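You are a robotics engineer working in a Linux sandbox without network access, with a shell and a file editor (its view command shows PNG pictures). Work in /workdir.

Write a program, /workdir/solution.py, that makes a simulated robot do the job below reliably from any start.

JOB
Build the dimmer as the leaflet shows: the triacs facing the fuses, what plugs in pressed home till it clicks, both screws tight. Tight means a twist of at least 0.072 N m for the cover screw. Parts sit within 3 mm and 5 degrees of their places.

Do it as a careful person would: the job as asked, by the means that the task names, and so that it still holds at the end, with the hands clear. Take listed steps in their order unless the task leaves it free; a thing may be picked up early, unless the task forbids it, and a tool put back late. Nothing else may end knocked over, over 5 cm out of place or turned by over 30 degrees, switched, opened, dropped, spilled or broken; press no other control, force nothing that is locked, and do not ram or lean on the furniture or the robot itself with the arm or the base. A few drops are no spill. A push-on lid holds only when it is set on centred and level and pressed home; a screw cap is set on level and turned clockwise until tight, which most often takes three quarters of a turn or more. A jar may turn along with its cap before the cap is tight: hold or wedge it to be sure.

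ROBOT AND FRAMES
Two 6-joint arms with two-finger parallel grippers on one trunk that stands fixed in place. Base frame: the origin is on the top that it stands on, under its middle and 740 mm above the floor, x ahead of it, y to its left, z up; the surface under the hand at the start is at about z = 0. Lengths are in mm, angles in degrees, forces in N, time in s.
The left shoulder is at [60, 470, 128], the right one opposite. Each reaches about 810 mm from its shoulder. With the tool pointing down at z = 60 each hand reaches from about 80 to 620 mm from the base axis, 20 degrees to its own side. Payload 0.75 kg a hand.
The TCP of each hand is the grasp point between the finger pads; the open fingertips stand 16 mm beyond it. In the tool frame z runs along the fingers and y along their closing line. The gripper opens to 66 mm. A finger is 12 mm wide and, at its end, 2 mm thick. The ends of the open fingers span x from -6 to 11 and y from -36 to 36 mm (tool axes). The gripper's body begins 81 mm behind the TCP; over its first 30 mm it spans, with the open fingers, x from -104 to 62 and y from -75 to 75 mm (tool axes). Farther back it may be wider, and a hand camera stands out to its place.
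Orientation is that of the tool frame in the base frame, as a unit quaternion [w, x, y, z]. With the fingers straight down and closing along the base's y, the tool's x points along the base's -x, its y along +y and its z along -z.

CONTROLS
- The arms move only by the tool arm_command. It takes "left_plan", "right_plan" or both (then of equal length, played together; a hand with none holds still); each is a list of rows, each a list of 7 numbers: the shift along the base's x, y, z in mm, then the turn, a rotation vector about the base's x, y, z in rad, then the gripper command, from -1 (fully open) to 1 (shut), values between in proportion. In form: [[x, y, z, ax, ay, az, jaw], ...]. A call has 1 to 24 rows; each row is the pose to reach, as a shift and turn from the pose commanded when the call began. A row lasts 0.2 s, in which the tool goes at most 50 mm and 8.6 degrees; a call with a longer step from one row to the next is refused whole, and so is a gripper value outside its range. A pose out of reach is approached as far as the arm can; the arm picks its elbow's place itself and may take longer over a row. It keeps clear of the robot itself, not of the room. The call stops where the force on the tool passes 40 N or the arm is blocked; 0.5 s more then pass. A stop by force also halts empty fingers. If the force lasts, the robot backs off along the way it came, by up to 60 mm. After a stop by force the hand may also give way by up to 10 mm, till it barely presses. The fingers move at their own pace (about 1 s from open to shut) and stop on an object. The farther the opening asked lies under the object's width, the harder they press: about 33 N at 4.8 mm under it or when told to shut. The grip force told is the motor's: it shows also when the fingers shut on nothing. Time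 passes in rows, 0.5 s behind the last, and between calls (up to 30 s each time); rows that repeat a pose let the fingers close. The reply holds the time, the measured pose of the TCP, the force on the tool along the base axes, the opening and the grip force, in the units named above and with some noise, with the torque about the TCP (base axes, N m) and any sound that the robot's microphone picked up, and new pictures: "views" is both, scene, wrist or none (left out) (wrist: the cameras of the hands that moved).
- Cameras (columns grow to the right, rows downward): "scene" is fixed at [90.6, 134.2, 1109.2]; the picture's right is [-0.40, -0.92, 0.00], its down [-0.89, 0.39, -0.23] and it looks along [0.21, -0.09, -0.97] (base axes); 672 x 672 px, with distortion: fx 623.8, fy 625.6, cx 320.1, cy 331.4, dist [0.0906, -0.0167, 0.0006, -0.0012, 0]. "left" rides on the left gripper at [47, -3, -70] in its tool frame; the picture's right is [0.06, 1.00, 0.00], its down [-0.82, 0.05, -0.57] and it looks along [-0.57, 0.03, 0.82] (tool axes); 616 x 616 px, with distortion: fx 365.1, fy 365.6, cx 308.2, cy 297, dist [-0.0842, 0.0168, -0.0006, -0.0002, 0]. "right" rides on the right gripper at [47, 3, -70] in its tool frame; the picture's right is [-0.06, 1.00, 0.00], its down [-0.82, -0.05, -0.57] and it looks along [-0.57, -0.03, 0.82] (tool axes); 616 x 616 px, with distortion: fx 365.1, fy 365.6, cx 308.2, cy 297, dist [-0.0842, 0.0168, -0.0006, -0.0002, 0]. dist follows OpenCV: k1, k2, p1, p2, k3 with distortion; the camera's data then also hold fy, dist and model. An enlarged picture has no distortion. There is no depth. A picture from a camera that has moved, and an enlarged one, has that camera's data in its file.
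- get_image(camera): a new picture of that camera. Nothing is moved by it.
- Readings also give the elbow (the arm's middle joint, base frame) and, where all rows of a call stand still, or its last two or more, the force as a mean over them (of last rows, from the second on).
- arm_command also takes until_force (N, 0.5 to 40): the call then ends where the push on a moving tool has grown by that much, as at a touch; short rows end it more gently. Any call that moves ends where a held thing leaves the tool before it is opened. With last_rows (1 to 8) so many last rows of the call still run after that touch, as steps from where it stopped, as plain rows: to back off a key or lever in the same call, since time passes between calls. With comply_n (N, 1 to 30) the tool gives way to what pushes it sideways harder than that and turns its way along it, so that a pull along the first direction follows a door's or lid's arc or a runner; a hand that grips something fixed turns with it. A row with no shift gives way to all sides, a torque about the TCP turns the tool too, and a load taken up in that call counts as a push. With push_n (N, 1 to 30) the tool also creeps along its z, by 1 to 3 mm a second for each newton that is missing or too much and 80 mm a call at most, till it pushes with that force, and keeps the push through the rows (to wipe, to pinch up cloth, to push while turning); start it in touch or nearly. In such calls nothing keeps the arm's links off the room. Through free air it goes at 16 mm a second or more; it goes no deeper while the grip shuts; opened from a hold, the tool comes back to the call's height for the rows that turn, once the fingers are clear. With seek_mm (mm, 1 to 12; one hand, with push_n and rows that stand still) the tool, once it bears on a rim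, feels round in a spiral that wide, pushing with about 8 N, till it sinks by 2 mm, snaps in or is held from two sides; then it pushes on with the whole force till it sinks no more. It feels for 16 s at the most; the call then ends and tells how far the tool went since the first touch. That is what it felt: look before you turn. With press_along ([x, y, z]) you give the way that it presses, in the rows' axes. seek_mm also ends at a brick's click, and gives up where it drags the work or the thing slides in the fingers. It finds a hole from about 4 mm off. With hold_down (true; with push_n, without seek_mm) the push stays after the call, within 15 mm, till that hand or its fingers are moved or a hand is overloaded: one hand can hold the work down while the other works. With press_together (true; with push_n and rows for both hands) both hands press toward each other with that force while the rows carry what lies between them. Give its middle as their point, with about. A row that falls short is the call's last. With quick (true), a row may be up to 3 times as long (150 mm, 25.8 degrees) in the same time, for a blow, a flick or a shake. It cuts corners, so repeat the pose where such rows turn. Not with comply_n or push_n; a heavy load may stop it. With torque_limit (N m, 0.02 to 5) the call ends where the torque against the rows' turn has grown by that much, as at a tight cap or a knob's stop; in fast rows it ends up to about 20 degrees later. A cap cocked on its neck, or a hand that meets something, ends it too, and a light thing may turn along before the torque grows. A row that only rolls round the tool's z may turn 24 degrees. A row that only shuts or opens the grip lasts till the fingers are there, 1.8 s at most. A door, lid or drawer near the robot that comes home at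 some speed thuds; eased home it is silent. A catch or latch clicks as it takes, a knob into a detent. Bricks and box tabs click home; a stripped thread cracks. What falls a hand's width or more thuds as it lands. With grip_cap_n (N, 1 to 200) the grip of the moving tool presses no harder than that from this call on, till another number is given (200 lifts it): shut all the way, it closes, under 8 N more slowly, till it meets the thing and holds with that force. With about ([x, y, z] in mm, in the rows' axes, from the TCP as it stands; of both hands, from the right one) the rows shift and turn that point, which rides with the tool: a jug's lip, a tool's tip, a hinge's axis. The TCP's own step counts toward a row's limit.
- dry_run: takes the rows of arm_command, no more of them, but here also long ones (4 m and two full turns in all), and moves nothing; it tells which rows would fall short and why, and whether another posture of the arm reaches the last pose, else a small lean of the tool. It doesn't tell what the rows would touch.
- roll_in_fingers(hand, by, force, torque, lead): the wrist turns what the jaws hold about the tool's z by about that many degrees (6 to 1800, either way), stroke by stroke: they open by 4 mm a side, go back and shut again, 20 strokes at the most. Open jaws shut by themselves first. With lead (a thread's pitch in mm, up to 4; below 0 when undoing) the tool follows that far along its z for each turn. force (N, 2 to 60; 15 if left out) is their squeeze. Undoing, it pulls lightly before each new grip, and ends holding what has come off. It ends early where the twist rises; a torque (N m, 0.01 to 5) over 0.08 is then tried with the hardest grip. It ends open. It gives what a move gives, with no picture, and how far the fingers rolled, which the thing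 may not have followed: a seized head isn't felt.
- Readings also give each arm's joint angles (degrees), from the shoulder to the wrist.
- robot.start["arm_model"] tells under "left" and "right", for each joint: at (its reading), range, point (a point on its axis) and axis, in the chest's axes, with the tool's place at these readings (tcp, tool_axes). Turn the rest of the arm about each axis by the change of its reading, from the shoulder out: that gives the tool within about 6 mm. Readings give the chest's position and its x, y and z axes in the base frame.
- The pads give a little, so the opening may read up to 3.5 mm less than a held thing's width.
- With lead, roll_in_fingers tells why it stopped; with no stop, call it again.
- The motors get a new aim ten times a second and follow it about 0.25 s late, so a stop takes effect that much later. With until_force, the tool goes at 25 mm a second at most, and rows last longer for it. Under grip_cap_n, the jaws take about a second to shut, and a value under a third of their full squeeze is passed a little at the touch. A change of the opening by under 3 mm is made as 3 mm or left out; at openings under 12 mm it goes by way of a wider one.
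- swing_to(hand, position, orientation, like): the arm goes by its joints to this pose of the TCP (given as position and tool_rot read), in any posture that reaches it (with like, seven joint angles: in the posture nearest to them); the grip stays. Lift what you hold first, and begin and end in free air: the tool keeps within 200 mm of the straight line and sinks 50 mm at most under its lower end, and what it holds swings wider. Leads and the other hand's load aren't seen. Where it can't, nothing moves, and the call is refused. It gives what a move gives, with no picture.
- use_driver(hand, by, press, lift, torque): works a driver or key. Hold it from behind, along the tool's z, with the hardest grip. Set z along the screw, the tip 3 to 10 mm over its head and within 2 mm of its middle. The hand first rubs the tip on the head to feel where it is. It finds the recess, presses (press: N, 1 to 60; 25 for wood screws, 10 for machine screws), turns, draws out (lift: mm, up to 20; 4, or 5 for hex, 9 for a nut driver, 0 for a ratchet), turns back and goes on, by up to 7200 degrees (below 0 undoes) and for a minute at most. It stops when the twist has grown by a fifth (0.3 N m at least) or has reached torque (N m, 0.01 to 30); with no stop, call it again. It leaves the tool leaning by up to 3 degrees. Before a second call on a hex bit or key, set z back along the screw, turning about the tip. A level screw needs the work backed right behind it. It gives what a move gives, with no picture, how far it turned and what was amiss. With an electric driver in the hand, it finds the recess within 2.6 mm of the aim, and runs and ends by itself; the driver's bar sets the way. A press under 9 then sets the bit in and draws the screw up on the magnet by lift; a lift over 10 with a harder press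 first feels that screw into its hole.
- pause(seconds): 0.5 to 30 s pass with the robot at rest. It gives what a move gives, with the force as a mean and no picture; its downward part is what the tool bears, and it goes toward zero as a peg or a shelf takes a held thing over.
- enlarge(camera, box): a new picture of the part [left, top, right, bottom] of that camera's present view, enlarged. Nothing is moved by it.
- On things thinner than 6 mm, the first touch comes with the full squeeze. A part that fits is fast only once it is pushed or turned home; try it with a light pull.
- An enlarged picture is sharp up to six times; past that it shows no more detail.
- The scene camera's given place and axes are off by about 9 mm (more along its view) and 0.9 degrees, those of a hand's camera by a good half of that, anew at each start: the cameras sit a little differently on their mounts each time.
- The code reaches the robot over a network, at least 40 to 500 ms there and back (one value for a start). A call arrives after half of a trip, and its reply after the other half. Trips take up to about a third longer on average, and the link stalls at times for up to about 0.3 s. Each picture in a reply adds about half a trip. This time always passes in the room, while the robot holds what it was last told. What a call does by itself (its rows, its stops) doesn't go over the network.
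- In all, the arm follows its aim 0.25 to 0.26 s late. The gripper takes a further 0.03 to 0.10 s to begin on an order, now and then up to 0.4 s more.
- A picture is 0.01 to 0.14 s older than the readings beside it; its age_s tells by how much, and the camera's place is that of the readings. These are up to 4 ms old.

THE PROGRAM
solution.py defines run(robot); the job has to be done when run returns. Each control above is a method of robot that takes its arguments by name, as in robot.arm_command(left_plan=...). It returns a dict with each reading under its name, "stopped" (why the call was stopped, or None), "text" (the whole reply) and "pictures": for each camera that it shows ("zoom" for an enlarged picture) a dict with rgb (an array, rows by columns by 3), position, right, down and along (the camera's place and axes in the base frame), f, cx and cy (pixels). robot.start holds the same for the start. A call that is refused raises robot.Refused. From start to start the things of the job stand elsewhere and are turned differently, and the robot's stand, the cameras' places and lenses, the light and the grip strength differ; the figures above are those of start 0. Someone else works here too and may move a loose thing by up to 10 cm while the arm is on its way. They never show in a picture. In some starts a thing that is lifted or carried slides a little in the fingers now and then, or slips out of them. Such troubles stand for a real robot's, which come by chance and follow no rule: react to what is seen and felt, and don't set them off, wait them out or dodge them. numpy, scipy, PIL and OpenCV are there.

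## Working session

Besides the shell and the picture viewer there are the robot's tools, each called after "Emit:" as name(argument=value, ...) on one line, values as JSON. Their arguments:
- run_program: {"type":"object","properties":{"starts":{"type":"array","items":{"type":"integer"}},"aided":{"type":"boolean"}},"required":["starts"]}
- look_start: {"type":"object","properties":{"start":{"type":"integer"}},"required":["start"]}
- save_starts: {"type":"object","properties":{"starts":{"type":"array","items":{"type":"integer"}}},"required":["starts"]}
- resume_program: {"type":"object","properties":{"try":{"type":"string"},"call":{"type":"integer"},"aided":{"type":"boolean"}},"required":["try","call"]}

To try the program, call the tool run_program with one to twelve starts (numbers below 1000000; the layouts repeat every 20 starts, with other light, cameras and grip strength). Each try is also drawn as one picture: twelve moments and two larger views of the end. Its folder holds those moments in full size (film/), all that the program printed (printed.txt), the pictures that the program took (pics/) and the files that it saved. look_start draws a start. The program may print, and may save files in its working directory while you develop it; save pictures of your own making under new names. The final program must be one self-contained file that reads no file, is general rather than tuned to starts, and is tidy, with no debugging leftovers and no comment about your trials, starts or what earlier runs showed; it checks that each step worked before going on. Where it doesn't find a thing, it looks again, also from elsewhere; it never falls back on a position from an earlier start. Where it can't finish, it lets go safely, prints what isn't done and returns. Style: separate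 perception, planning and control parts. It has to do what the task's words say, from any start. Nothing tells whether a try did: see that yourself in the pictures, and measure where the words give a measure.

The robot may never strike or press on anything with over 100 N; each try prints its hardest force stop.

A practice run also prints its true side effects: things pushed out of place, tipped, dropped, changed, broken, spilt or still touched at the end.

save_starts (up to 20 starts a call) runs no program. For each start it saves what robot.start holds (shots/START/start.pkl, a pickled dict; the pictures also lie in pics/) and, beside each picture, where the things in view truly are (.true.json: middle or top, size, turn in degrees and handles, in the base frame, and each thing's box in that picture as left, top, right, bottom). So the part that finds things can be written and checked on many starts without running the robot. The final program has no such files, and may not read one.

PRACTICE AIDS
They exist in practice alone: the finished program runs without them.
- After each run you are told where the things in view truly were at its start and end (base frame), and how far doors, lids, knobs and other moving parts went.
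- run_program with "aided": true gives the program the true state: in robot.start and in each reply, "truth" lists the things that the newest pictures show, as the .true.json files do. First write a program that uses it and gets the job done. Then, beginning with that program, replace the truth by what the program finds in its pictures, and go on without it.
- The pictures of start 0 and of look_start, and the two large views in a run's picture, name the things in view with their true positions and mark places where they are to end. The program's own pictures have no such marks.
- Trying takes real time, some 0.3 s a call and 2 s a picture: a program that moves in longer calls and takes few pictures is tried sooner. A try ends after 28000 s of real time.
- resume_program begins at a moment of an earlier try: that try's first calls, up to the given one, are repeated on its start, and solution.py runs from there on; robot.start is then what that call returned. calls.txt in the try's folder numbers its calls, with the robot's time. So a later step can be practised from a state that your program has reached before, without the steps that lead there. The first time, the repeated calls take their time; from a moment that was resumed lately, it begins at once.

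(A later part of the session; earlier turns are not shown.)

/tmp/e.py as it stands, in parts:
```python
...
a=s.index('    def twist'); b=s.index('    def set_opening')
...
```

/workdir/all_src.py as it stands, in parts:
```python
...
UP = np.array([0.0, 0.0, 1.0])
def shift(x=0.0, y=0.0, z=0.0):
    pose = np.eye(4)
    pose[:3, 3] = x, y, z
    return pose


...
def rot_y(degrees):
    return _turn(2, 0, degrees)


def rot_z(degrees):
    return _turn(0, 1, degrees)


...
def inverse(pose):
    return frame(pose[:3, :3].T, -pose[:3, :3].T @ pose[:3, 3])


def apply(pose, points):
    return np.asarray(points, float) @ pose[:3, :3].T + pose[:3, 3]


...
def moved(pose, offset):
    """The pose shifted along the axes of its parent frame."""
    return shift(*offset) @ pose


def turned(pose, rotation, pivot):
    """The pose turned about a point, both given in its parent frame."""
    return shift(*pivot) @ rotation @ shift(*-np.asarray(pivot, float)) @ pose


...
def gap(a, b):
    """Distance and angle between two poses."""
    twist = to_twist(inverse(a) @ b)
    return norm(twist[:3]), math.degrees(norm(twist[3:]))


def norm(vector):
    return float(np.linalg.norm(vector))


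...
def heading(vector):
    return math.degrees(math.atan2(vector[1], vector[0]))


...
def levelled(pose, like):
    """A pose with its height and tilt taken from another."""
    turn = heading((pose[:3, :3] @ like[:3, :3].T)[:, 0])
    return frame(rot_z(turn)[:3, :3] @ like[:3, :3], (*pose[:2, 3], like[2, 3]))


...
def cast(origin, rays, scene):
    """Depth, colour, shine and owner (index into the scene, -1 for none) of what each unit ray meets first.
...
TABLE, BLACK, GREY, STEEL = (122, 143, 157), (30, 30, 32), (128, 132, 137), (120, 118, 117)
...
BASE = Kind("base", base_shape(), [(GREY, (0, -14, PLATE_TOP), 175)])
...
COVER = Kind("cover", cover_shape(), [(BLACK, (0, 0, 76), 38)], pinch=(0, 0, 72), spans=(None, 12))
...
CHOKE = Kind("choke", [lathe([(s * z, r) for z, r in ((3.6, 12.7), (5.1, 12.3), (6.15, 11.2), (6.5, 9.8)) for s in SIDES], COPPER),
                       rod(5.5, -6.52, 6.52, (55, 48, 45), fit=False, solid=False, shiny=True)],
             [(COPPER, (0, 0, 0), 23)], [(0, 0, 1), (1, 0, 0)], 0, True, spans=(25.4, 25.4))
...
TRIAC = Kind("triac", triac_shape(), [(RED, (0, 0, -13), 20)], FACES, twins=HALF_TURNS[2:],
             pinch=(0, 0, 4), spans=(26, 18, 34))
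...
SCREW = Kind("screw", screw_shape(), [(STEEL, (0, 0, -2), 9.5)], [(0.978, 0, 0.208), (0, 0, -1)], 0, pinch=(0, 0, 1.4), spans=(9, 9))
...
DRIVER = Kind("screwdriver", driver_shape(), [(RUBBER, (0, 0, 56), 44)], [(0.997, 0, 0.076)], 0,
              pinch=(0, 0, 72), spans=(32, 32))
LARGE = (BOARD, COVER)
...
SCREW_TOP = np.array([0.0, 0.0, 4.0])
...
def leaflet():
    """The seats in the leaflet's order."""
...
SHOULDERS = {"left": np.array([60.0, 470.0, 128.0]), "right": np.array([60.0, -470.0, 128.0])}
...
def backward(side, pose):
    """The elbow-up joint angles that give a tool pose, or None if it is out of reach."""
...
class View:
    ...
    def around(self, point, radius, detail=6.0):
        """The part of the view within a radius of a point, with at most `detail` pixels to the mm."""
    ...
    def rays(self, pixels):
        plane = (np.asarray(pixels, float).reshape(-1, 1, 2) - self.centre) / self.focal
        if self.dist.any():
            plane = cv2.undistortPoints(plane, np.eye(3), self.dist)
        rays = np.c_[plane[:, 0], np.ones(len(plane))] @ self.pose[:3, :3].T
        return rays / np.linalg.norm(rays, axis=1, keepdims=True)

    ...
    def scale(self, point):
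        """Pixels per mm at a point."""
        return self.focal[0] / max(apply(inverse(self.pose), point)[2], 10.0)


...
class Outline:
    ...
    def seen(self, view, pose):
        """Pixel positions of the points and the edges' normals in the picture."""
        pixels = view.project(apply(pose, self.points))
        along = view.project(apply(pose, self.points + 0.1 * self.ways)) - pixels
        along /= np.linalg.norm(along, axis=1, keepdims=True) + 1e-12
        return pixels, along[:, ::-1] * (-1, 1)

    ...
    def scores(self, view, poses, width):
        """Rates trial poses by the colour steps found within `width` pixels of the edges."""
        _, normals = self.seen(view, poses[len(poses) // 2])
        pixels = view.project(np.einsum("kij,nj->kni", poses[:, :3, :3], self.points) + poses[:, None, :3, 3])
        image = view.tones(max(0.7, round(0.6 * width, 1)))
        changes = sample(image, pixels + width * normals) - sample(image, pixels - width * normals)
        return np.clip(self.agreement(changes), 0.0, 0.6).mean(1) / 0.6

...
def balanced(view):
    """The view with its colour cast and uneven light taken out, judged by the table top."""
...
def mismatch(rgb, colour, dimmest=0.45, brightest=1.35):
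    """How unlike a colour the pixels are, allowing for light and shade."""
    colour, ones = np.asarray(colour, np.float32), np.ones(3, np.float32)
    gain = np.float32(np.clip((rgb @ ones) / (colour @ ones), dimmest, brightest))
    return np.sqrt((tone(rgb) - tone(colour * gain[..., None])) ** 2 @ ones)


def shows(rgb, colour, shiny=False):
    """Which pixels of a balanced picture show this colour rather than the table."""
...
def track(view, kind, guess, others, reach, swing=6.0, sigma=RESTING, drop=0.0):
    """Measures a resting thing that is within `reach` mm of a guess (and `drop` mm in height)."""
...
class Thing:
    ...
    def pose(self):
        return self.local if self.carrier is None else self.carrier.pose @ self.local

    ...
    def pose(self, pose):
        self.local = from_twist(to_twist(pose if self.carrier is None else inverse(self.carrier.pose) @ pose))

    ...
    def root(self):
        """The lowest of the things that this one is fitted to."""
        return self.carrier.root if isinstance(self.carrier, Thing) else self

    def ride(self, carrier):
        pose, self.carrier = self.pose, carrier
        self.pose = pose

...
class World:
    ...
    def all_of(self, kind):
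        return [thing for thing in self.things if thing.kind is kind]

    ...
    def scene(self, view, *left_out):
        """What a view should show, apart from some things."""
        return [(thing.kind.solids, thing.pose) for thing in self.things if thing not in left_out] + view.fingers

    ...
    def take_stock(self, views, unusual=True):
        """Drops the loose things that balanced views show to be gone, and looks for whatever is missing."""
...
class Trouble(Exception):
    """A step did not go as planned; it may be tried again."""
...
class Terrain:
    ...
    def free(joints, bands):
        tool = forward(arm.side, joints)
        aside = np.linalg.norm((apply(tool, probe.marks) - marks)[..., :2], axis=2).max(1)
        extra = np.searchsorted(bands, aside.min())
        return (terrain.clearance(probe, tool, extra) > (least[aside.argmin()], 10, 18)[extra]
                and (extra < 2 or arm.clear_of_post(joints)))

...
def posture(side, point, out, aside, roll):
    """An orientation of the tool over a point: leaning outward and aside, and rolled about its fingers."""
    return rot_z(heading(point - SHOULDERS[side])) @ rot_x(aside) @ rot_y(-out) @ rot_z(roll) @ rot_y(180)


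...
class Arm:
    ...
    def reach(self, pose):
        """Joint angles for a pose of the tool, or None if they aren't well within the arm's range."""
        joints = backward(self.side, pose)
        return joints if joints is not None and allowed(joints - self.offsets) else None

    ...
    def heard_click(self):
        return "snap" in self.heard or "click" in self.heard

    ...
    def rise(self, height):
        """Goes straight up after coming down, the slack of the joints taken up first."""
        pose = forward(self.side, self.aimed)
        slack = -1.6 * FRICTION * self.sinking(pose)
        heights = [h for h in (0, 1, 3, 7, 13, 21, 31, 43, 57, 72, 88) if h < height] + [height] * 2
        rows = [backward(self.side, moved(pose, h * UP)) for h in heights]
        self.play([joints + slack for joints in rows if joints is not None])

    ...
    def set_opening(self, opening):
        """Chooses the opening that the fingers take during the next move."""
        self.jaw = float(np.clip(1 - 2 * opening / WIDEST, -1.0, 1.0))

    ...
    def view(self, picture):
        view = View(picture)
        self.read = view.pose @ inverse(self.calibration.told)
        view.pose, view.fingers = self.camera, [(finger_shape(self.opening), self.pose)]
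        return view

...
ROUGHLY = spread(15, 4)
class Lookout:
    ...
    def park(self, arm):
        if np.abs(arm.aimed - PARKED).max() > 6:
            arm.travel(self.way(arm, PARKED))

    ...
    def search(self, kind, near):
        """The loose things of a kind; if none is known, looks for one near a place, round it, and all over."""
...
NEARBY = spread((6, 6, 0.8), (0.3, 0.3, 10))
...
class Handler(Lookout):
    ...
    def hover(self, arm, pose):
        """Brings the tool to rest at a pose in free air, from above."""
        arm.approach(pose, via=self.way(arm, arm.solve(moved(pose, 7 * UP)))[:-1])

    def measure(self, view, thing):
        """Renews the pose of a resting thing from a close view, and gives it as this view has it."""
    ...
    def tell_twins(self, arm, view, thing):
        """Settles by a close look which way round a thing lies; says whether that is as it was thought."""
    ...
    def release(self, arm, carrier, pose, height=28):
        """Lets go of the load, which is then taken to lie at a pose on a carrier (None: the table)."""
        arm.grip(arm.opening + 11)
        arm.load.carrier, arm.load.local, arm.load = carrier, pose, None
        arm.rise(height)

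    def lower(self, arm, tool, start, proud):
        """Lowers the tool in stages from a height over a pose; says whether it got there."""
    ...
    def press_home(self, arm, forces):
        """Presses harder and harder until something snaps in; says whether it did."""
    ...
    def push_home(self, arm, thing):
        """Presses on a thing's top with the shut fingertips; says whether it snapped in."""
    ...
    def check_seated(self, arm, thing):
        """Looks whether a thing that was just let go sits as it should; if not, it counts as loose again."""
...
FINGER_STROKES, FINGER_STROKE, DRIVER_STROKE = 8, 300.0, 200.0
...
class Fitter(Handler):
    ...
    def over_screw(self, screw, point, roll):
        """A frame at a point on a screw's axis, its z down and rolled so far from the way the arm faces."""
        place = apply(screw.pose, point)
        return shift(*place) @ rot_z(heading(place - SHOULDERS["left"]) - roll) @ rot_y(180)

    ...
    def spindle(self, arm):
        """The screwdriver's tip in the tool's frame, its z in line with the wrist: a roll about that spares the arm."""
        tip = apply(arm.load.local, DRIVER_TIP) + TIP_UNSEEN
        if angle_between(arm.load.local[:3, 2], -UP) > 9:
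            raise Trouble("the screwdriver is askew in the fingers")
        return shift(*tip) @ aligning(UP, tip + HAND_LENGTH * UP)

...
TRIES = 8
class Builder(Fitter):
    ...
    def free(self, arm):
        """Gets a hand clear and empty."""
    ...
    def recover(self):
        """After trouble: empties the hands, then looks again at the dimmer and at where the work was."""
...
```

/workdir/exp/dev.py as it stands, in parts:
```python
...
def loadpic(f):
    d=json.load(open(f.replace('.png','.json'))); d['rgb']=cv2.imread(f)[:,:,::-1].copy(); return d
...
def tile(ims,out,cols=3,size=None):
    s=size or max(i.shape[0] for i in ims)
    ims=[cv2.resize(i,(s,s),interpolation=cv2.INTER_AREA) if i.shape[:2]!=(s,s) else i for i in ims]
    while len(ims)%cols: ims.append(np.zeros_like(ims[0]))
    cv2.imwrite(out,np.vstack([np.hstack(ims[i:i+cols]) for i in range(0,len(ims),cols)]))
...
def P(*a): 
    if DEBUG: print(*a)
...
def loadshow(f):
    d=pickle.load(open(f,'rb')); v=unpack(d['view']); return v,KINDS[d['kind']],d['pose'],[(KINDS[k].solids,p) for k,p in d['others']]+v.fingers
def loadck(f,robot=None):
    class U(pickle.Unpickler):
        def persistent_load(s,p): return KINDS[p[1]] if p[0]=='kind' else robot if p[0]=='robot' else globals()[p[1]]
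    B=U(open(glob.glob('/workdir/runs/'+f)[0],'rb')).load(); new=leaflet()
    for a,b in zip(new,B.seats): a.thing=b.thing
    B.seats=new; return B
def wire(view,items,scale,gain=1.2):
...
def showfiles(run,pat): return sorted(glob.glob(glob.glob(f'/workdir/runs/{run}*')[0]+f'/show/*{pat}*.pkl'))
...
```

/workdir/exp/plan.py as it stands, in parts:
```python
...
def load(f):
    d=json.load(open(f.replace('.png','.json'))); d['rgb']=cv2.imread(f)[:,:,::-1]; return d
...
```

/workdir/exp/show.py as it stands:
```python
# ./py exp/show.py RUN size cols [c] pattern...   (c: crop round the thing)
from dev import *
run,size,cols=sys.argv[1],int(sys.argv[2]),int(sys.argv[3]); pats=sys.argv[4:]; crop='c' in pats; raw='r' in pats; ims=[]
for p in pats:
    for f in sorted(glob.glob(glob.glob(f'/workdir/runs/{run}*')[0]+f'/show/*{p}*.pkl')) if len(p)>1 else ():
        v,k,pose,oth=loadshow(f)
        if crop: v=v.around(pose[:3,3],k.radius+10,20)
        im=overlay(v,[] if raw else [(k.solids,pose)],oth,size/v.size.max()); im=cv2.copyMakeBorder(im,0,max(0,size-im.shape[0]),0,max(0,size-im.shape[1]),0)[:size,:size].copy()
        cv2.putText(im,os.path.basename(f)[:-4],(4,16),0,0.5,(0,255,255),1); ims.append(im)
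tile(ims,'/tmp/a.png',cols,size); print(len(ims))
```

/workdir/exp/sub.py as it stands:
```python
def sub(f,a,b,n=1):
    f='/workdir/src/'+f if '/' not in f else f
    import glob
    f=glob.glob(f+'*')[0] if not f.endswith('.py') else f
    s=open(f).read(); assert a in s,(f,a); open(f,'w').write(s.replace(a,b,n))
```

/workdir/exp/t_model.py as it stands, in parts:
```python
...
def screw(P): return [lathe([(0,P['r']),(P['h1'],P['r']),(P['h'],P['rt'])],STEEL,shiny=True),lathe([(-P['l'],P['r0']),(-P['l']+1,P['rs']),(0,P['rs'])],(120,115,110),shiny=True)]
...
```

```bash
cd /workdir; ./lg 050_start103 | grep -B5 -A22 "TROUBLE 13" | cut -c1-170; echo; ./lg 050_start108 | grep -B5 -A26 -m1 "TROUBLE 13" | cut -c1-170; echo; ./lg 050_start108 | grep -B4 -A12 -m1 "TROUBLE 4" | cut -c1-170; echo;  ./lg 050_start105 | grep -B5 -A12 "TROUBLE 15" | cut -c1-170; echo; ./lg 050_start110 | grep -B6 -A12 "TROUBLE 18" | cut -c1-170
```

```text
[539|1312] carrier base 0.89 215 [-0.04 -0.12 -0.16 0.04 -0.07 0.06]
[541|1318] measure cover 0.91 822 0.91 [-0.1 0.04 -0.33] [-0.32 0.31 -0.48]
[543|1323] at grasp [-0.43 0.39 -1.1 0.14 0.11 0.14] [1.7 0. 3.4]
[544|1324] gripped 13.5 12 32.1
[545|1327] arm_command stopped in row 7 (left hand): the held thing left the tool; the commanded pose is now the measured one
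[545|1327] TROUBLE 13 fit the cover stopped in row 7 (left hand): the held thing left the tool; the commanded pose is now the measured one
[547|1331] dropped cover
[551|1338] carrier board 0.64 576 [1.21 0.19 0.61 0.08 -0.11 0.52]
[551|1338] MOVE left cover [497.07 445.53 -0.] cost 8 lean 0 0 True
[554|1348] carrier base 0.83 180 [-1.58 0.15 0.08 0.04 0.07 -0.55]
[556|1353] measure cover 0.97 873 0.89 [-0.11 0. 0.01] [-0.1 -0.08 -0.31]
[558|1358] at grasp [0.96 -0.61 0.96 -0.05 0.12 0.3] [2.3 0.8 3.6]
[559|1360] gripped 13.5 12 32.3
[563|1369] held cover 0.9 813 [0.06 -0.25 0.1 0.07 -0.1 -0.02] 13.5
[565|1374] lowered 35.0 [0.03 1.2 35.57] [1.1 -0.5 1.3]
[566|1376] lowered 27.0 [0.23 0.82 27.87] [0.4 -1.4 0.3]
[567|1378] lowered 19.0 [0.73 0.54 19.16] [1. -1. 1.4]
[568|1379] lowered 11.0 [0.43 0.96 11.45] [0.5 -0.6 1.1]
[569|1382] lowered -0.8 [0.43 1.09 -0.55] [1. -0.6 1.2]
[570|1382] held cover 0.91 822 [-0.1 -0.02 0.02 0.01 0.02 0.02] 13.5
[574|1393] lowered 14.0 [0.27 0.41 13.71] [0.6 -0.8 1.2]
[575|1395] lowered 6.0 [-0.12 0.73 5.51] [0.6 0.3 0.8]
[576|1396] lowered -0.8 [0.08 -0.05 -0.19] [1.6 -2.9 2.5]
[580|1403] seated 0.97 [-0.04 -0. 0.05] 0.1
[580|1403] CHECKPOINT 580
[580|1403] STEP 14 fit the screw
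[580|1403] MOVE right screw [513.42 -145.62 4.54] cost 12 lean 10 10 [260. 40. 4.54]
[584|1417] measure screw 0.48 40 0.7 [0. -0.04 -3.96] [-4.92 -0.19 -0.14]

[614|1359] carrier base 0.88 201 [-0.52 0.68 -0.03 -0.06 -0.12 0.18]
[617|1368] measure cover 0.31 283 0.83 [0.01 0.05 -0.33] [-0.57 -0.02 -0.15]
[620|1375] at grasp [0.41 -0.81 -0.44 -0.11 -0.05 0.11] [1.9 0.4 3.]
[621|1376] gripped 13.5 12 32.8
[625|1388] held cover 0.24 216 [0.26 -0.28 2.22 2.03 0.03 -0.16] 13.5
[625|1388] TROUBLE 13 fit the cover the cover is not in the hand as it should be
[630|1402] lowered 15.0 [-0.15 0.61 12.53] [3.4 0.1 0.2]
[631|1404] lowered 7.0 [0.04 0.53 7.86] [1. -0.2 2.3]
[632|1405] lowered -0.8 [1.03 0.85 7.21] [0.6 -0.7 15.8]
[638|1414] carrier board 0.73 654 [0.16 0.13 0.3 0.03 0.02 0.22]
[638|1414] MOVE left cover [497.27 460.16 -0.01] cost 8 lean 0 0 True
[640|1420] carrier base 0.82 155 [-0.83 -0.08 0.41 0.15 0.12 -0.35]
[643|1429] measure cover 0.28 254 0.79 [-0.01 0.08 -0.25] [0.35 -0.15 -0.07]
[643|1429] TROUBLE 13 fit the cover the cover is not where it was
[650|1439] carrier board 0.66 596 [0.7 0.12 0.58 0.01 -0.01 0.33]
[650|1439] MOVE left cover [497.68 459.91 0.] cost 38 lean 0 0 True
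[652|1446] carrier base 0.87 179 [-0.45 -0.43 -0.03 0.03 -0.1 -0.21]
[654|1451] measure cover 0.9 813 0.86 [0.05 0.06 0.23] [0.16 -0.22 0.12]
[656|1456] at grasp [-0.69 0.23 -0.96 -0.21 -0.11 -0.03] [1.6 0.4 2.1]
[657|1457] gripped 13.5 12 32.7
[661|1465] held cover 0.75 679 [-0.29 0.25 1.22 -2.33 -0.65 -0.49] 13.5
[663|1470] lowered 35.0 [-0.42 0.3 36.22] [1.7 -0.9 1.1]
[664|1471] lowered 27.0 [-0.43 0.43 28.02] [1.5 -1. 1.4]
[665|1473] lowered 19.0 [-0.54 0.36 20.23] [0.7 0. 1.]
[666|1475] lowered 11.0 [-0.84 0.8 12.04] [0.5 -0.7 0.8]
[667|1477] lowered -0.8 [-0.24 0.35 0.45] [1.5 -1.4 1.5]
[668|1478] held cover 0.76 686 [-0.13 -0.01 0.64 0.3 0.16 0.02] 13.5
[671|1484] lowered 14.0 [0.43 1.1 14.56] [0.1 -0.9 1.]
[672|1486] lowered 6.0 [1.84 0.93 10.28] [0.9 -1.1 7.5]
[674|1489] held cover 0.89 803 [0.07 0.15 2.99 0.43 -0.23 0.12] 13.5
[676|1493] lowered 14.0 [0.54 0.63 14.83] [0.3 -1.6 2.2]
[677|1495] lowered 6.0 [0.53 0.36 6.52] [0. -0.6 1.2]

[112|252] measure choke 1.0 55 0.69 [-0. -0.01 -0.] [-0.84 0.53 -0.14]
[114|256] at grasp [-0.16 0.74 -0.22 0.11 0.21 0.2] [1.7 -0.7 3.8]
[115|258] gripped 24.7 25.4 32.5
[119|268] held choke 0.27 21 [-0.15 0.06 0.55 0.02 0.1 -0.] 24.7
[119|268] TROUBLE 4 fit the choke the choke is not in the hand as it should be
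[124|280] lowered 15.0 [0.52 1.38 15.49] [0.9 -0.8 3.8]
[125|282] lowered 7.0 [0.31 1.16 7.61] [1.1 0.2 2.8]
[126|284] lowered -0.8 [0. 0.94 -0.47] [-0.4 0.6 7.3]
[132|294] carrier board 0.79 710 [0.08 0.06 0.41 0.1 -0.03 -0.05]
[132|294] MOVE left choke [294.7 418.35 6.52] cost 3 lean 0 0 True
[135|303] measure choke 0.96 54 0.69 [0.01 0. -0.] [-0.63 -0.02 -0.03]
[138|310] at grasp [-0.52 0.2 -1.27 0.08 -0.07 0.29] [1. 0.6 2.8]
[139|311] gripped 24.4 25.4 32.9
[143|322] held choke 0.48 36 [-0.02 -0.06 0.69 -0.02 0.16 0.] 24.4
[143|322] carrier board 0.77 689 [-0.37 0.34 0.57 -0.03 -0.2 -0.03]
[146|329] lowered 11.0 [-0.24 0.39 10.54] [1.9 -1.1 2.4]
[147|331] lowered -0.8 [0.08 0.06 -0.63] [1.1 -0.9 5.4]

[596|1382] MOVE left screw [385. -18.29 4.54] cost 9 lean 20 20 [180. 100. 4.54]
[600|1396] measure screw 0.64 50 0.77 [0.04 -0.01 0.56] [0.28 -1.22 -0.36]
[603|1402] at grasp [0.47 -0.27 -1.79 -0.24 0.12 0.29] [0.1 -1. 2.2]
[604|1404] gripped 7.7 9 33.2
[605|1405] arm_command stopped in row 3 (left hand): the held thing left the tool; the commanded pose is now the measured one
[605|1405] TROUBLE 15 fit the screw stopped in row 3 (left hand): the held thing left the tool; the commanded pose is now the measured one
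[607|1409] dropped screw
[611|1414] carrier cover 0.97 873 [0.14 -0.7 -0.23 -0.12 0.08 -0.06]
[611|1414] MOVE left screw [391.82 -19.56 4.54] cost 9 lean 20 20 [180. 100. 4.54]
[614|1426] measure screw 0.72 51 0.72 [0.03 -0. -7.31] [-0.16 -0.83 -0.7]
[617|1433] at grasp [-0.48 -0.21 -1.43 0.05 0.15 -0.29] [1.9 -1.9 3.5]
[618|1434] gripped 7.8 9 32.6
[623|1443] held screw 0.75 89 [0.89 -0.38 0.18 -0.01 0.79 -0.06] 7.8
[625|1447] lowered -0.8 [-0.09 0.57 -0.22] [1. -0.8 5.1]
[627|1451] MOVE left screw [180. 100. 4.54] cost 14 lean 50 28 True
[631|1462] measure screw 0.52 62 0.69 [0. -0. -0.22] [-3.92 0.43 -0.55]
[634|1469] at grasp [-0.13 0.53 0.33 -0.21 0.01 0.25] [-1.1 -0.8 3.6]
[635|1470] gripped 7.7 9 33.1

[706|1605] CHECKPOINT 706
[706|1605] STEP 18 tighten the screw
[709|1612] measure screwdriver 0.68 176 0.93 [-0.13 -0.01 0.28] [0.36 2.22 1.64]
[713|1622] at grasp [0.18 -0.82 -0.26 -0.21 -0.03 0.2] [1. -0.1 3.1]
[714|1623] gripped 32.6 32 32.9
[716|1628] arm_command stopped in row 6 (left hand): the held thing left the tool; the commanded pose is now the measured one
[716|1628] TROUBLE 18 tighten the screw stopped in row 6 (left hand): the held thing left the tool; the commanded pose is now the measured one
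[718|1631] dropped screwdriver
[722|1637] carrier cover 0.95 855 [0.22 -0.2 -0.27 -0.03 -0.2 -0.02]
[761|1705] measure screwdriver 0.63 146 0.78 [-0.53 -0.06 -0.31] [0.63 2.05 -0.52]
[764|1712] at grasp [0.27 -0.83 -0.74 -0.09 -0.02 -0.26] [1.1 0.8 3.]
[765|1714] gripped 32.6 32 33.0
[770|1732] swivelled [1.55 -1.17 4.69] [0. -0.9 4.4] 31.4
[772|1735] held screwdriver 0.85 192 [1.49 0.02 -1.68 3.12 -1.73 -0.09] 31.1
[776|1748] held screwdriver 0.86 190 [-0.18 0.04 -0.13 -0.88 -1.84 -1.43] 31.1
[776|1748] carrier cover 0.94 458 [0.12 -1.07 -0.13 -0.26 -0.16 0.04]
[781|1762] driver in [-7.91 -6.63 185.76] [2.03 0.57 -1.49] [0.9 -0.5 13.4] [-29.43 -2.19 88.77 -1.2 92.66 -99.92]
[782|1763] twist 192.0 0.06 [-3.8 1.2 9.5] [372.56 293.67 62.35]
[783|1764] twist 184.0 0.02 [-0.6 -0.7 10.7] [372.6 292.91 62.26]
```

```bash
cd /workdir; cp runs/050_start101/show/0427*held* runs/050_start108/show/9427_101_held.pkl; cp runs/050_start101/show/0463*held* runs/050_start108/show/9463_101_held.pkl;  ./py exp/show.py 050_start108 520 3 0617 0625 0654 0119 9427 9463
```

```text
6
```

View /tmp/a.png

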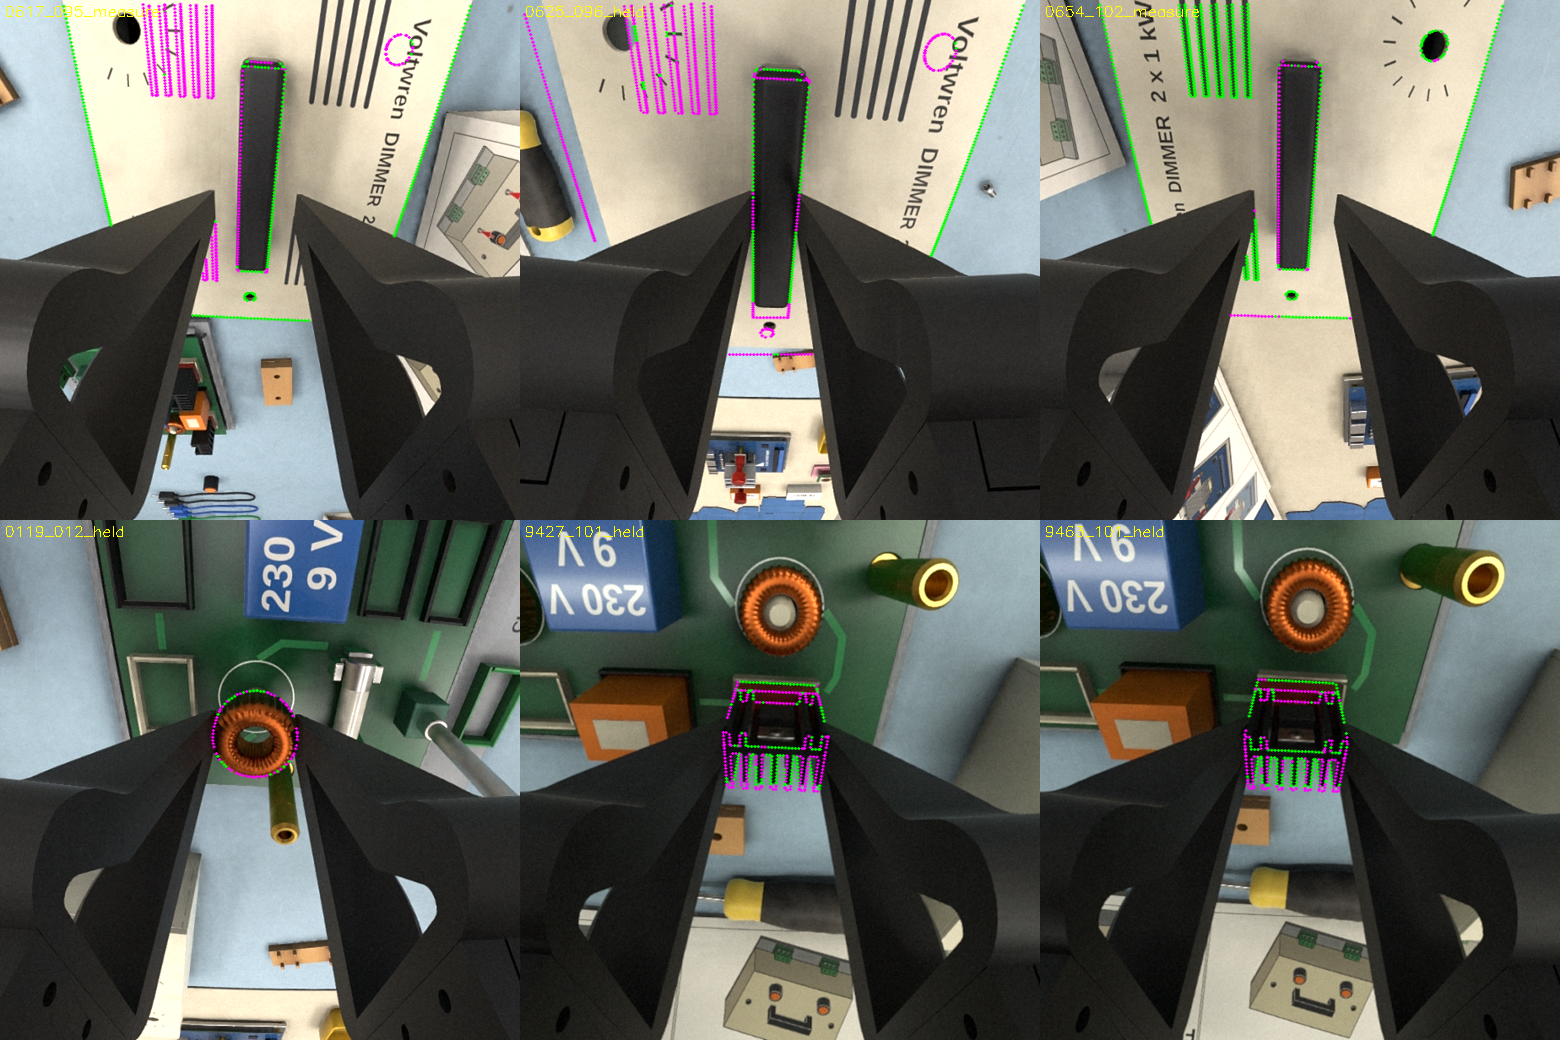

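```bash
cd /workdir; cat runs/050_*/log.txt runs/04[3-9]*/log.txt | awk '$2=="held"||$2=="measure"||$2=="carrier"{k=$2" "$3; q=($3=="terminal"||$3=="fuse"&&$4=="holder")?$5:$4; a[k]=a[k]" "q} END{for(k in a) print k":"a[k]}' | python3 -c "
import sys,numpy as np
for l in sorted(sys.stdin):
    k,v=l.split(':'); v=np.sort(np.array(v.split(),float)); print('%-22s'%k,len(v),v[:5],np.median(v))"
cat > /tmp/p.py <<'E'
from sub import sub
# large twins
sub('f_','''def track_held(''','''def track_either(view, kind, guess, *arguments):
    """As track, but a large thing, whose outline is alike after a half turn, is tried both ways round."""
    middle = apply(guess, (kind.corners.min(0) + kind.corners.max(0)) / 2)
    return max((track(view, kind, turned(guess, rot_z(turn), middle), *arguments)
                for turn in (0, 180)[:1 + (kind in (BASE, *LARGE))]), key=lambda fit: fit.count)


def track_held(''')
sub('f_','fit = track(view, kind, pose, others, 2 * step)','fit = track_either(view, kind, pose, others, 2 * step)')
sub('k_','''fit = track(view, thing.kind, thing.pose, others, 64 if first else 16, 8, ROUGHLY, 16 if first else 4)''',
'''fit = (track_either if first else track)(view, thing.kind, thing.pose, others, 64 if first else 16, 8, ROUGHLY, 16 if first else 4)''')
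sub('l_','fit = track(view, thing.kind, thing.pose, others, 10.0, sigma=NEARBY)','fit = track_either(view, thing.kind, thing.pose, others, 10.0, 6.0, NEARBY)')
sub('l_','''if not self.tell_twins(arm, view, thing) or norm(thing.pose[:3, 3] - planned[:3, 3]) > 5:''',
'''if any(np.greater(gap(thing.pose, planned), (5, 20))) | (not self.tell_twins(arm, view, thing)):''')
# clicks
sub('j_','''        return "snap" in self.heard or "click" in self.heard''','''        """Whether something has snapped in, and not popped out again."""
        return max(self.heard.rfind("snap"), self.heard.rfind("click")) > self.heard.rfind("pop")''')
sub('l_','''            if self.lower(arm, tool, seat.entry, seat.proud) or arm.heard_click():
                break
''','''            down = self.lower(arm, tool, seat.entry, seat.proud)
            guided = arm.pose[2, 3] - tool[2, 3] < seat.entry - 0.6
            if self.press_home(arm, seat.forces if guided else ()) or down:
                break
''')
sub('l_','''        clicked = self.press_home(arm, (12, 20, 26) if seat.clicks else (8, 12) if thing.kind is SCREW else ())
        self.release(arm, carrier, place)
        if not (seat.clicks and (clicked or self.push_home(arm, thing))):
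            self.check_seated(arm, thing)
''','''        self.release(arm, carrier, place)
        try:
            if not seat.clicks:
                self.check_seated(arm, thing)
            elif not arm.heard_click():
                self.push_home(arm, thing)
        except Trouble:
            thing.come_loose()
            raise
''')
sub('l_','''        """Presses on a thing's top with the shut fingertips; says whether it snapped in."""''','''        """Presses on a thing's top with the shut fingertips until it snaps in."""''')
sub('l_','''        clicked = self.press_home(arm, (16, 24, 30, 36))
        arm.set_opening(40.0)
        arm.rise(28)
        return clicked
''','''        self.press_home(arm, (16, 24, 30, 36))
        arm.set_opening(40.0)
        arm.rise(28)
        if not arm.heard_click():
            raise Trouble(f"the {thing.kind.name} does not click")
''')
sub('l_','''        """Looks whether a thing that was just let go sits as it should; if not, it counts as loose again."""''','''        """Looks whether a thing that was just let go sits as it should."""''')
sub('l_','''        thing.ride(None)
        raise Trouble(f"the {thing.kind.name} does not sit right")''','''        raise Trouble(f"the {thing.kind.name} does not sit right")''')
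sub('h_','''    def overlaps(''','''    def come_loose(self):
        """From now on the thing lies by itself, and which way round has to be seen afresh."""
        self.ride(None)
        self.settled = len(self.kind.twins) == 1

    def overlaps(''')
sub('l_','''        thing.settled = len(thing.kind.twins) == 1
        self.release(arm, None, move.target)''','''        self.release(arm, None, move.target)
        thing.come_loose()''')
sub('c_','''        self.thing = None
''','''        self.forces = (12, 20, 26) if clicks else (8, 12) if kind is SCREW else ()
        self.thing = None
''')
sub('l_','(0.22 if thing.kind is DRIVER else 0.35)','(0.22 if thing.kind in (DRIVER, CHOKE, TRIAC) else 0.35)')
# asides
sub('i_','''        holds = self.holds(arm, self.thing.pose, steepest) or self.holds(arm, self.thing.pose, steepest, asides=(-6, 6))
''','''        for share in (0.0, 0.27, 0.45):
            aside = share * min(self.kind.radius, 22)
            holds = self.holds(arm, self.thing.pose, steepest, asides={-aside, aside})
            if holds:
                break
''')
# attempt
sub('n_','''        for _ in range(TRIES):
            try:
                action(*arguments)
                return True
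            except Trouble as trouble:
                print(f"Trying again to {words}: {trouble}.")
                P('TROUBLE', words, trouble) #dev
            try:
                self.recover()
            except Trouble as trouble:
                print(f"While getting clear: {trouble}.")
                P('TROUBLE in recover', trouble) #dev
''','''        for tries in range(TRIES):
            try:
                if tries:
                    self.recover()
                action(*arguments)
                return True
            except Trouble as trouble:
                print(f"Could not {words} yet: {trouble}.")
                P('TROUBLE', words, trouble) #dev
''')
sub('n_','''            with contextlib.suppress(Trouble):
                self.free(arm)
            with contextlib.suppress(Trouble):
                self.park(arm)
''','''            for action in (self.free, self.let_go, self.park):
                with contextlib.suppress(Trouble):
                    action(arm)
''')
sub('l_','''    def drag(self, holder''','''    def let_go(self, arm):
        """The last resort: lowers a load where it is until it bears on something, and opens."""
        if arm.load is not None:
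            height = apply(arm.load.pose, arm.load.kind.corners)[:, 2].min()
            self.lower(arm, moved(arm.pose, -height * UP), height, 0)
            self.release(arm, None, arm.load.pose)

    def drag(self, holder''')
# driver
sub('m_','''            driver = self.search(DRIVER, near)[0]
''','''            self.handled = driver = self.search(DRIVER, near)[0]
''')
sub('m_','''    def over_screw(self, screw, point, roll):
        """A frame at a point on a screw's axis, its z down and rolled so far from the way the arm faces."""
        place = apply(screw.pose, point)
        return shift(*place) @ rot_z(heading(place - SHOULDERS["left"]) - roll) @ rot_y(180)
''','''    def over_screw(self, screw, point, roll, lean=0.0):
        """A frame at a point on a screw's axis, its z down and rolled so far from the way the arm faces."""
        place = apply(screw.pose, point)
        return moved(posture("left", place, lean, 0, -roll), place)

    def driver_at(self, screw, point):
        """The pose of the tool that has the screwdriver's tip at a point over a screw; it leans only to reach."""
        to_tool = inverse(self.spindle(self.left))
        for lean in range(9):
            joints = backward("left", self.over_screw(screw, SCREW_TOP + 30 * UP, 0, lean) @ to_tool)
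            if joints is not None and joints[2] > 34:
                return self.over_screw(screw, SCREW_TOP + point, -DRIVER_STROKE / 2, lean) @ to_tool
        raise Trouble("the screw is too far away for the screwdriver")
''')
sub('m_','self.hover(arm, self.over_screw(screw, SCREW_TOP + 22 * UP, -DRIVER_STROKE / 2) @ inverse(self.spindle(arm)))','self.hover(arm, self.driver_at(screw, 22 * UP))')
sub('m_','''            spindle = self.spindle(arm)
            tool = self.over_screw(screw, SCREW_TOP + nudge, -DRIVER_STROKE / 2) @ inverse(spindle)
''','''            spindle, tool = self.spindle(arm), self.driver_at(screw, nudge)
''')
sub('m_','''    driver_home = None
''','''    driver_home = handled = None
''')
sub('n_','self.seats, self.handled = leaflet(), None','self.seats = leaflet()')
sub('n_','''        self.handled = self.left.load
''','')
E
./py /tmp/p.py; cat > /tmp/t.py <<'E'
from dev import *
for f in sorted(glob.glob('/workdir/runs/050*/show/*measure.pkl')):
    if pickle.load(open(f,'rb'))['kind'] not in('board','cover'): continue
    v,k,p,o=loadshow(f); r=[track(v,k,p@rot_z(a),o,10,6,NEARBY) for a in (0,180)]
    print(f[19:44],k.name,[(round(x.quality,2),x.count) for x in r])
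E
./py /tmp/t.py
```

```text
carrier base           53 [0.53 0.55 0.55 0.57 0.57] 0.65
carrier board          139 [0.53 0.55 0.55 0.56 0.57] 0.7
carrier cover          330 [0. 0. 0. 0. 0.] 0.895
held board             14 [0.64 0.66 0.67 0.69 0.71] 0.72
held capacitor         51 [0.51 0.57 0.6  0.62 0.64] 0.73
held choke             21 [0.27 0.48 0.48 0.5  0.51] 0.56
held cover             24 [0.24 0.72 0.74 0.75 0.76] 0.87
held fuse              23 [0.5  0.56 0.61 0.62 0.62] 0.65
held knob              25 [0.66 0.67 0.68 0.68 0.68] 0.7
held relay             30 [0.62 0.62 0.66 0.71 0.71] 0.765
held screw             58 [0.32 0.36 0.39 0.46 0.46] 0.87
held screwdriver       71 [0.24 0.26 0.29 0.29 0.32] 0.78
held terminal          51 [0.36 0.41 0.43 0.43 0.43] 0.61
held triac             61 [0.35 0.37 0.37 0.37 0.38] 0.5
measure board          14 [0.67 0.69 0.71 0.72 0.74] 0.75
measure capacitor      61 [0.67 0.68 0.69 0.69 0.74] 0.89
measure choke          22 [0.   0.7  0.86 0.89 0.9 ] 0.96
measure cover          13 [0.28 0.31 0.88 0.89 0.89] 0.91
measure fuse           25 [0.55 0.56 0.57 0.61 0.64] 0.68
measure knob           19 [0.74 0.75 0.75 0.76 0.78] 0.82
measure relay          38 [0.55 0.63 0.65 0.69 0.7 ] 0.86
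measure screw          53 [0.12 0.15 0.24 0.26 0.29] 0.54
measure screwdriver    26 [0.38 0.44 0.45 0.47 0.47] 0.575
measure terminal       46 [0.66 0.69 0.71 0.71 0.71] 0.815
measure triac          55 [0.47 0.47 0.49 0.49 0.49] 0.64
tart101/show/0071_001_mea board [(np.float64(0.8), 717), (np.float64(0.27), 247)]
tart101/show/0088_004_mea board [(np.float64(0.7), 632), (np.float64(0.23), 211)]
tart101/show/0642_119_mea cover [(np.float64(0.9), 814), (np.float64(0.27), 240)]
tart102/show/0090_003_mea board [(np.float64(0.81), 733), (np.float64(0.29), 259)]
tart102/show/0107_006_mea board [(np.float64(0.74), 666), (np.float64(0.32), 291)]
tart102/show/0547_088_mea cover [(np.float64(0.89), 801), (np.float64(0.27), 246)]
tart103/show/0053_002_mea board [(np.float64(0.79), 715), (np.float64(0.23), 209)]
tart103/show/0541_103_mea cover [(np.float64(0.91), 820), (np.float64(0.27), 245)]
tart103/show/0556_106_mea cover [(np.float64(0.97), 871), (np.float64(0.32), 292)]
tart104/show/0069_001_mea board [(np.float64(0.78), 699), (np.float64(0.31), 279)]
tart104/show/0088_004_mea board [(np.float64(0.68), 615), (np.float64(0.23), 209)]
tart104/show/0487_084_mea cover [(np.float64(0.88), 759), (np.float64(0.28), 250)]
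tart105/show/0079_002_mea board [(np.float64(0.83), 744), (np.float64(0.3), 271)]
tart105/show/0095_005_mea board [(np.float64(0.71), 641), (np.float64(0.24), 218)]
tart105/show/0535_091_mea cover [(np.float64(0.92), 791), (np.float64(0.29), 259)]
tart106/show/0052_002_mea board [(np.float64(0.79), 711), (np.float64(0.28), 250)]
tart106/show/0507_088_mea cover [(np.float64(0.92), 807), (np.float64(0.28), 252)]
tart107/show/0052_002_mea board [(np.float64(0.73), 661), (np.float64(0.25), 228)]
tart107/show/0474_083_mea cover [(np.float64(0.88), 793), (np.float64(0.26), 232)]
tart108/show/0053_002_mea board [(np.float64(0.75), 674), (np.float64(0.29), 265)]
tart108/show/0617_095_mea cover [(np.float64(0.31), 283), (np.float64(0.96), 861)]
tart108/show/0643_099_mea cover [(np.float64(0.28), 255), (np.float64(0.91), 808)]
tart108/show/0654_102_mea cover [(np.float64(0.91), 815), (np.float64(0.28), 255)]
tart109/show/0055_002_mea board [(np.float64(0.74), 668), (np.float64(0.32), 284)]
tart109/show/0467_082_mea cover [(np.float64(0.91), 747), (np.float64(0.27), 247)]
tart110/show/0053_002_mea board [(np.float64(0.75), 673), (np.float64(0.29), 262)]
tart110/show/0486_079_mea cover [(np.float64(0.92), 829), (np.float64(0.32), 291)]
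```

```bash
cd /workdir; cat > /tmp/p.py <<'E'
from sub import sub
sub('l_','''        if any(np.greater(gap(thing.pose, planned), (5, 20))) | (not self.tell_twins(arm, view, thing)):''',
'''        if not thing.settled:
            self.tell_twins(arm, view, thing)
        if any(np.greater(gap(thing.pose, planned), (5, 20))):''')
sub('l_','''        """Settles by a close look which way round a thing lies; says whether that is as it was thought."""
        if thing.settled:
            return True
''','''        """Settles by a close look which way round a thing lies."""
''')
sub('l_','''        return scores.argmax() == 0
''','')
E
./py /tmp/p.py; ls runs/050_start104/pics | tail -130 | grep png | tr '\n' ' '; cat > /tmp/t.py <<'E'
from dev import *
fs=showfiles('050_start104','carrier')[-8:]
ims=[]
for f in fs:
    v,k,p,o=loadshow(f); b=balanced(v); pt=apply(p,(-80,0,52)); c=b.around(pt,30,20); print(os.path.basename(f),round(v.scale(pt),2))
    ims.append(cv2.resize(c.rgb[:,:,::-1],(300,300),interpolation=cv2.INTER_NEAREST))
    m=shows(c.rgb,(100,97,92)); ims.append(cv2.resize(np.uint8(np.dstack([m]*3)*255),(300,300),interpolation=cv2.INTER_NEAREST))
tile(ims,'/tmp/a.png',4)
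E
./py /tmp/t.py
```

```text
631_left.png 632_zoom.png 634_left.png 635_zoom.png 641_left.png 643_left.png 645_left.png 650_left.png 652_left.png 655_left.png 663_left.png 664_zoom.png 670_left.png 671_zoom.png 683_left.png 684_zoom.png 686_left.png 687_zoom.png 692_left.png 694_left.png 697_left.png 702_left.png 704_left.png 706_left.png 708_left.png 710_left.png 712_left.png 714_left.png 718_left.png 720_left.png 722_left.png 724_left.png 726_left.png 728_left.png 730_left.png 732_left.png 734_left.png 736_left.png 738_left.png 740_left.png 742_left.png 747_left.png 749_left.png 753_left.png 756_left.png 758_left.png 760_left.png 762_left.png 765_left.png 767_left.png 769_left.png 771_left.png 773_left.png 775_left.png 777_left.png 779_left.png 781_left.png 783_left.png 785_left.png 787_left.png 789_left.png 791_left.png 793_left.png 800_left.png 802_left.png 0612_107_carrier.pkl 3.71
0623_108_carrier.pkl 3.39
0626_110_carrier.pkl 2.34
0634_112_carrier.pkl 1.98
0644_114_carrier.pkl 1.85
0688_115_carrier.pkl 1.66
0694_116_carrier.pkl 1.66
0739_117_carrier.pkl 1.65
```

View /tmp/a.png

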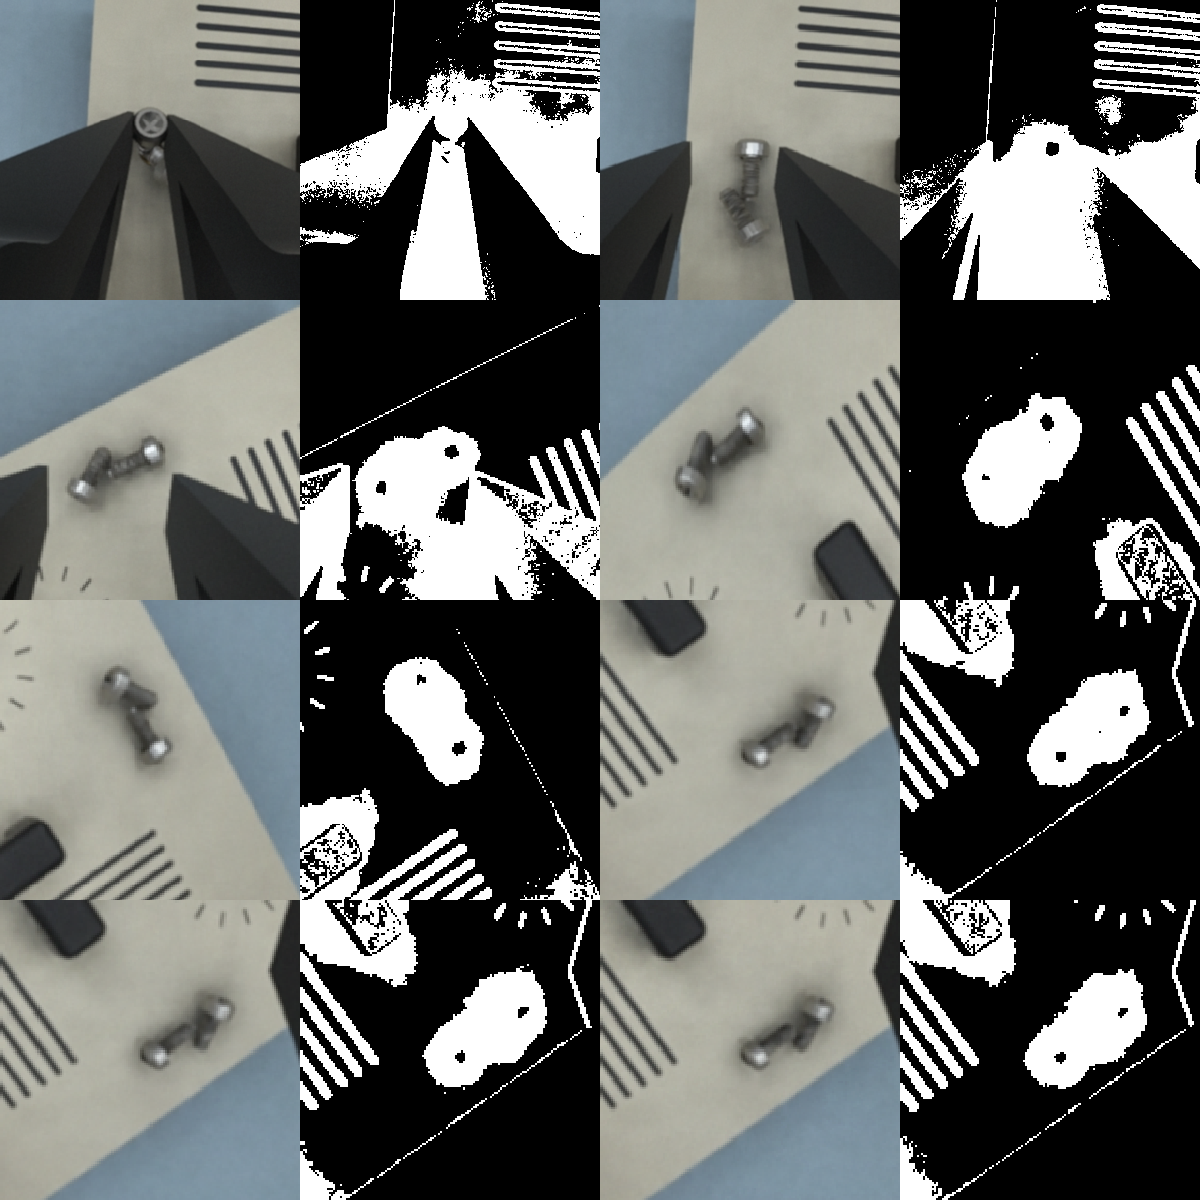

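```bash
cd /workdir; cat > /tmp/p.py <<'E'
from sub import sub
sub('c_','''[(STEEL, (0, 0, -2), 9.5)], [(0.978, 0, 0.208), (0, 0, -1)], 0, pinch=(0, 0, 1.4), spans=(9, 9))''',
'''[(STEEL, (0, 0, -2), 9.5), (DULL_STEEL, (0, 0, -2), 9.5)],
             [(0.978, 0, 0.208), (0, 0, -1)], 0, pinch=(0, 0, 1.4), spans=(9, 9))''')
sub('c_','''TABLE, BLACK, GREY, STEEL = (122, 143, 157), (30, 30, 32), (128, 132, 137), (120, 118, 117)''',
'''TABLE, BLACK, GREY, STEEL, DULL_STEEL = (122, 143, 157), (30, 30, 32), (128, 132, 137), (120, 118, 117), (78, 76, 74)''')
sub('f_','''    _, colour, shiny, owner = cast(view.pose[:3, 3], view.rays(grid), [(kind.solids, pose), *others])
''','''    rays = view.rays(grid)
    _, colour, shiny, owner = cast(view.pose[:3, 3], rays, [(kind.solids, pose), *others])
''')
sub('f_','''    return shows(seen[own], colour[own], shiny[own]).sum() / max(own.sum() + 0.6 * spilt, 120)''',
'''    filled = shows(seen[own], colour[own], shiny[own])
    if kind is SCREW:
        _, behind, _, ground = cast(view.pose[:3, 3], rays[own], others)
        filled &= (ground < 0) | (mismatch(seen[own], behind, 0.65, np.where(behind.sum(1) < 110, 1.7, 1.35)) > 0.13)
    return filled.sum() / max(own.sum() + 0.6 * spilt, 120)''')
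E
./py /tmp/p.py; cat > /tmp/t.py <<'E'
from dev import *
import dev
dev.DEBUG=True
B=loadck('050_start104/ck_511.pkl'); W=B.world; a=B.left; ims=[]
for ids in ((641,643),(650,652),(692,694),(702,704),(747,749)):
    W.things=[t for t in W.things if t.kind is not SCREW]; vs=[]
    for i in ids: a.opening=66; vs.append(balanced(a.view(loadpic(f'/workdir/runs/050_start104/pics/{i}_left.png'))))
    cov=W.all_of(COVER)[0]; cov.root.pose=levelled(track(vs[1],COVER,cov.pose,W.scene(vs[1],cov),8).pose,cov.pose)@inverse(cov.pose)@cov.root.pose
    print(ids); W.take_stock(vs)
    for v in vs:
        c=v.around(apply(cov.pose,(-80,0,52)),30,20); ims.append(cv2.resize(wire(c,[(SCREW.solids,t.pose) for t in W.all_of(SCREW)],3),(320,320)))
tile(ims,'/tmp/a.png',4)
E
./py /tmp/t.py | grep -v "knob"
```

```text
(641, 643)
  cand screw 0.52 [183.56  64.92   4.54] 2 False
  cand screw 0.38 [480.65 222.24   9.69] 1 True
  cand screw 0.49 [367.35 287.35  64.53] 1 False
  cand screw 0.4 [409.04 147.88  64.03] 0 False
  cand screw 0.38 [396.92 151.94  64.54] 0 False
  cand screw 0.38 [480.65 222.24   9.69] 0 True
  cand screw 0.37 [480.47 222.1   10.  ] 0 True
(650, 652)
  cand screw 0.53 [184.22  65.49   4.54] 2 False
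  cand screw 0.47 [21.16 43.51  4.54] 1 False
  cand screw 0.34 [480.16 232.4    9.48] 0 True
(692, 694)
  cand screw 0.23 [477.65 211.95   9.3 ] 2 False
  cand screw 0.54 [593.32 313.29   4.54] 2 False
  cand screw 0.45 [539.87 244.15   4.54] 1 True
  cand screw 0.34 [479.95 228.65   9.63] 1 True
  cand screw 0.23 [477.65 211.95   9.3 ] 1 False
(702, 704)
  cand screw 0.35 [479.73 218.89   9.51] 2 True
  cand screw 0.28 [411.62 402.82   4.54] 2 True
  cand screw 0.35 [479.73 218.89   9.51] 2 True
  cand screw 0.34 [479.36 210.54   9.7 ] 2 True
  cand screw 0.28 [411.62 402.82   4.54] 2 True
(747, 749)
  cand screw 0.54 [162.74 428.43   4.54] 2 False
  cand screw 0.42 [592.63 593.25   4.04] 1 False
```

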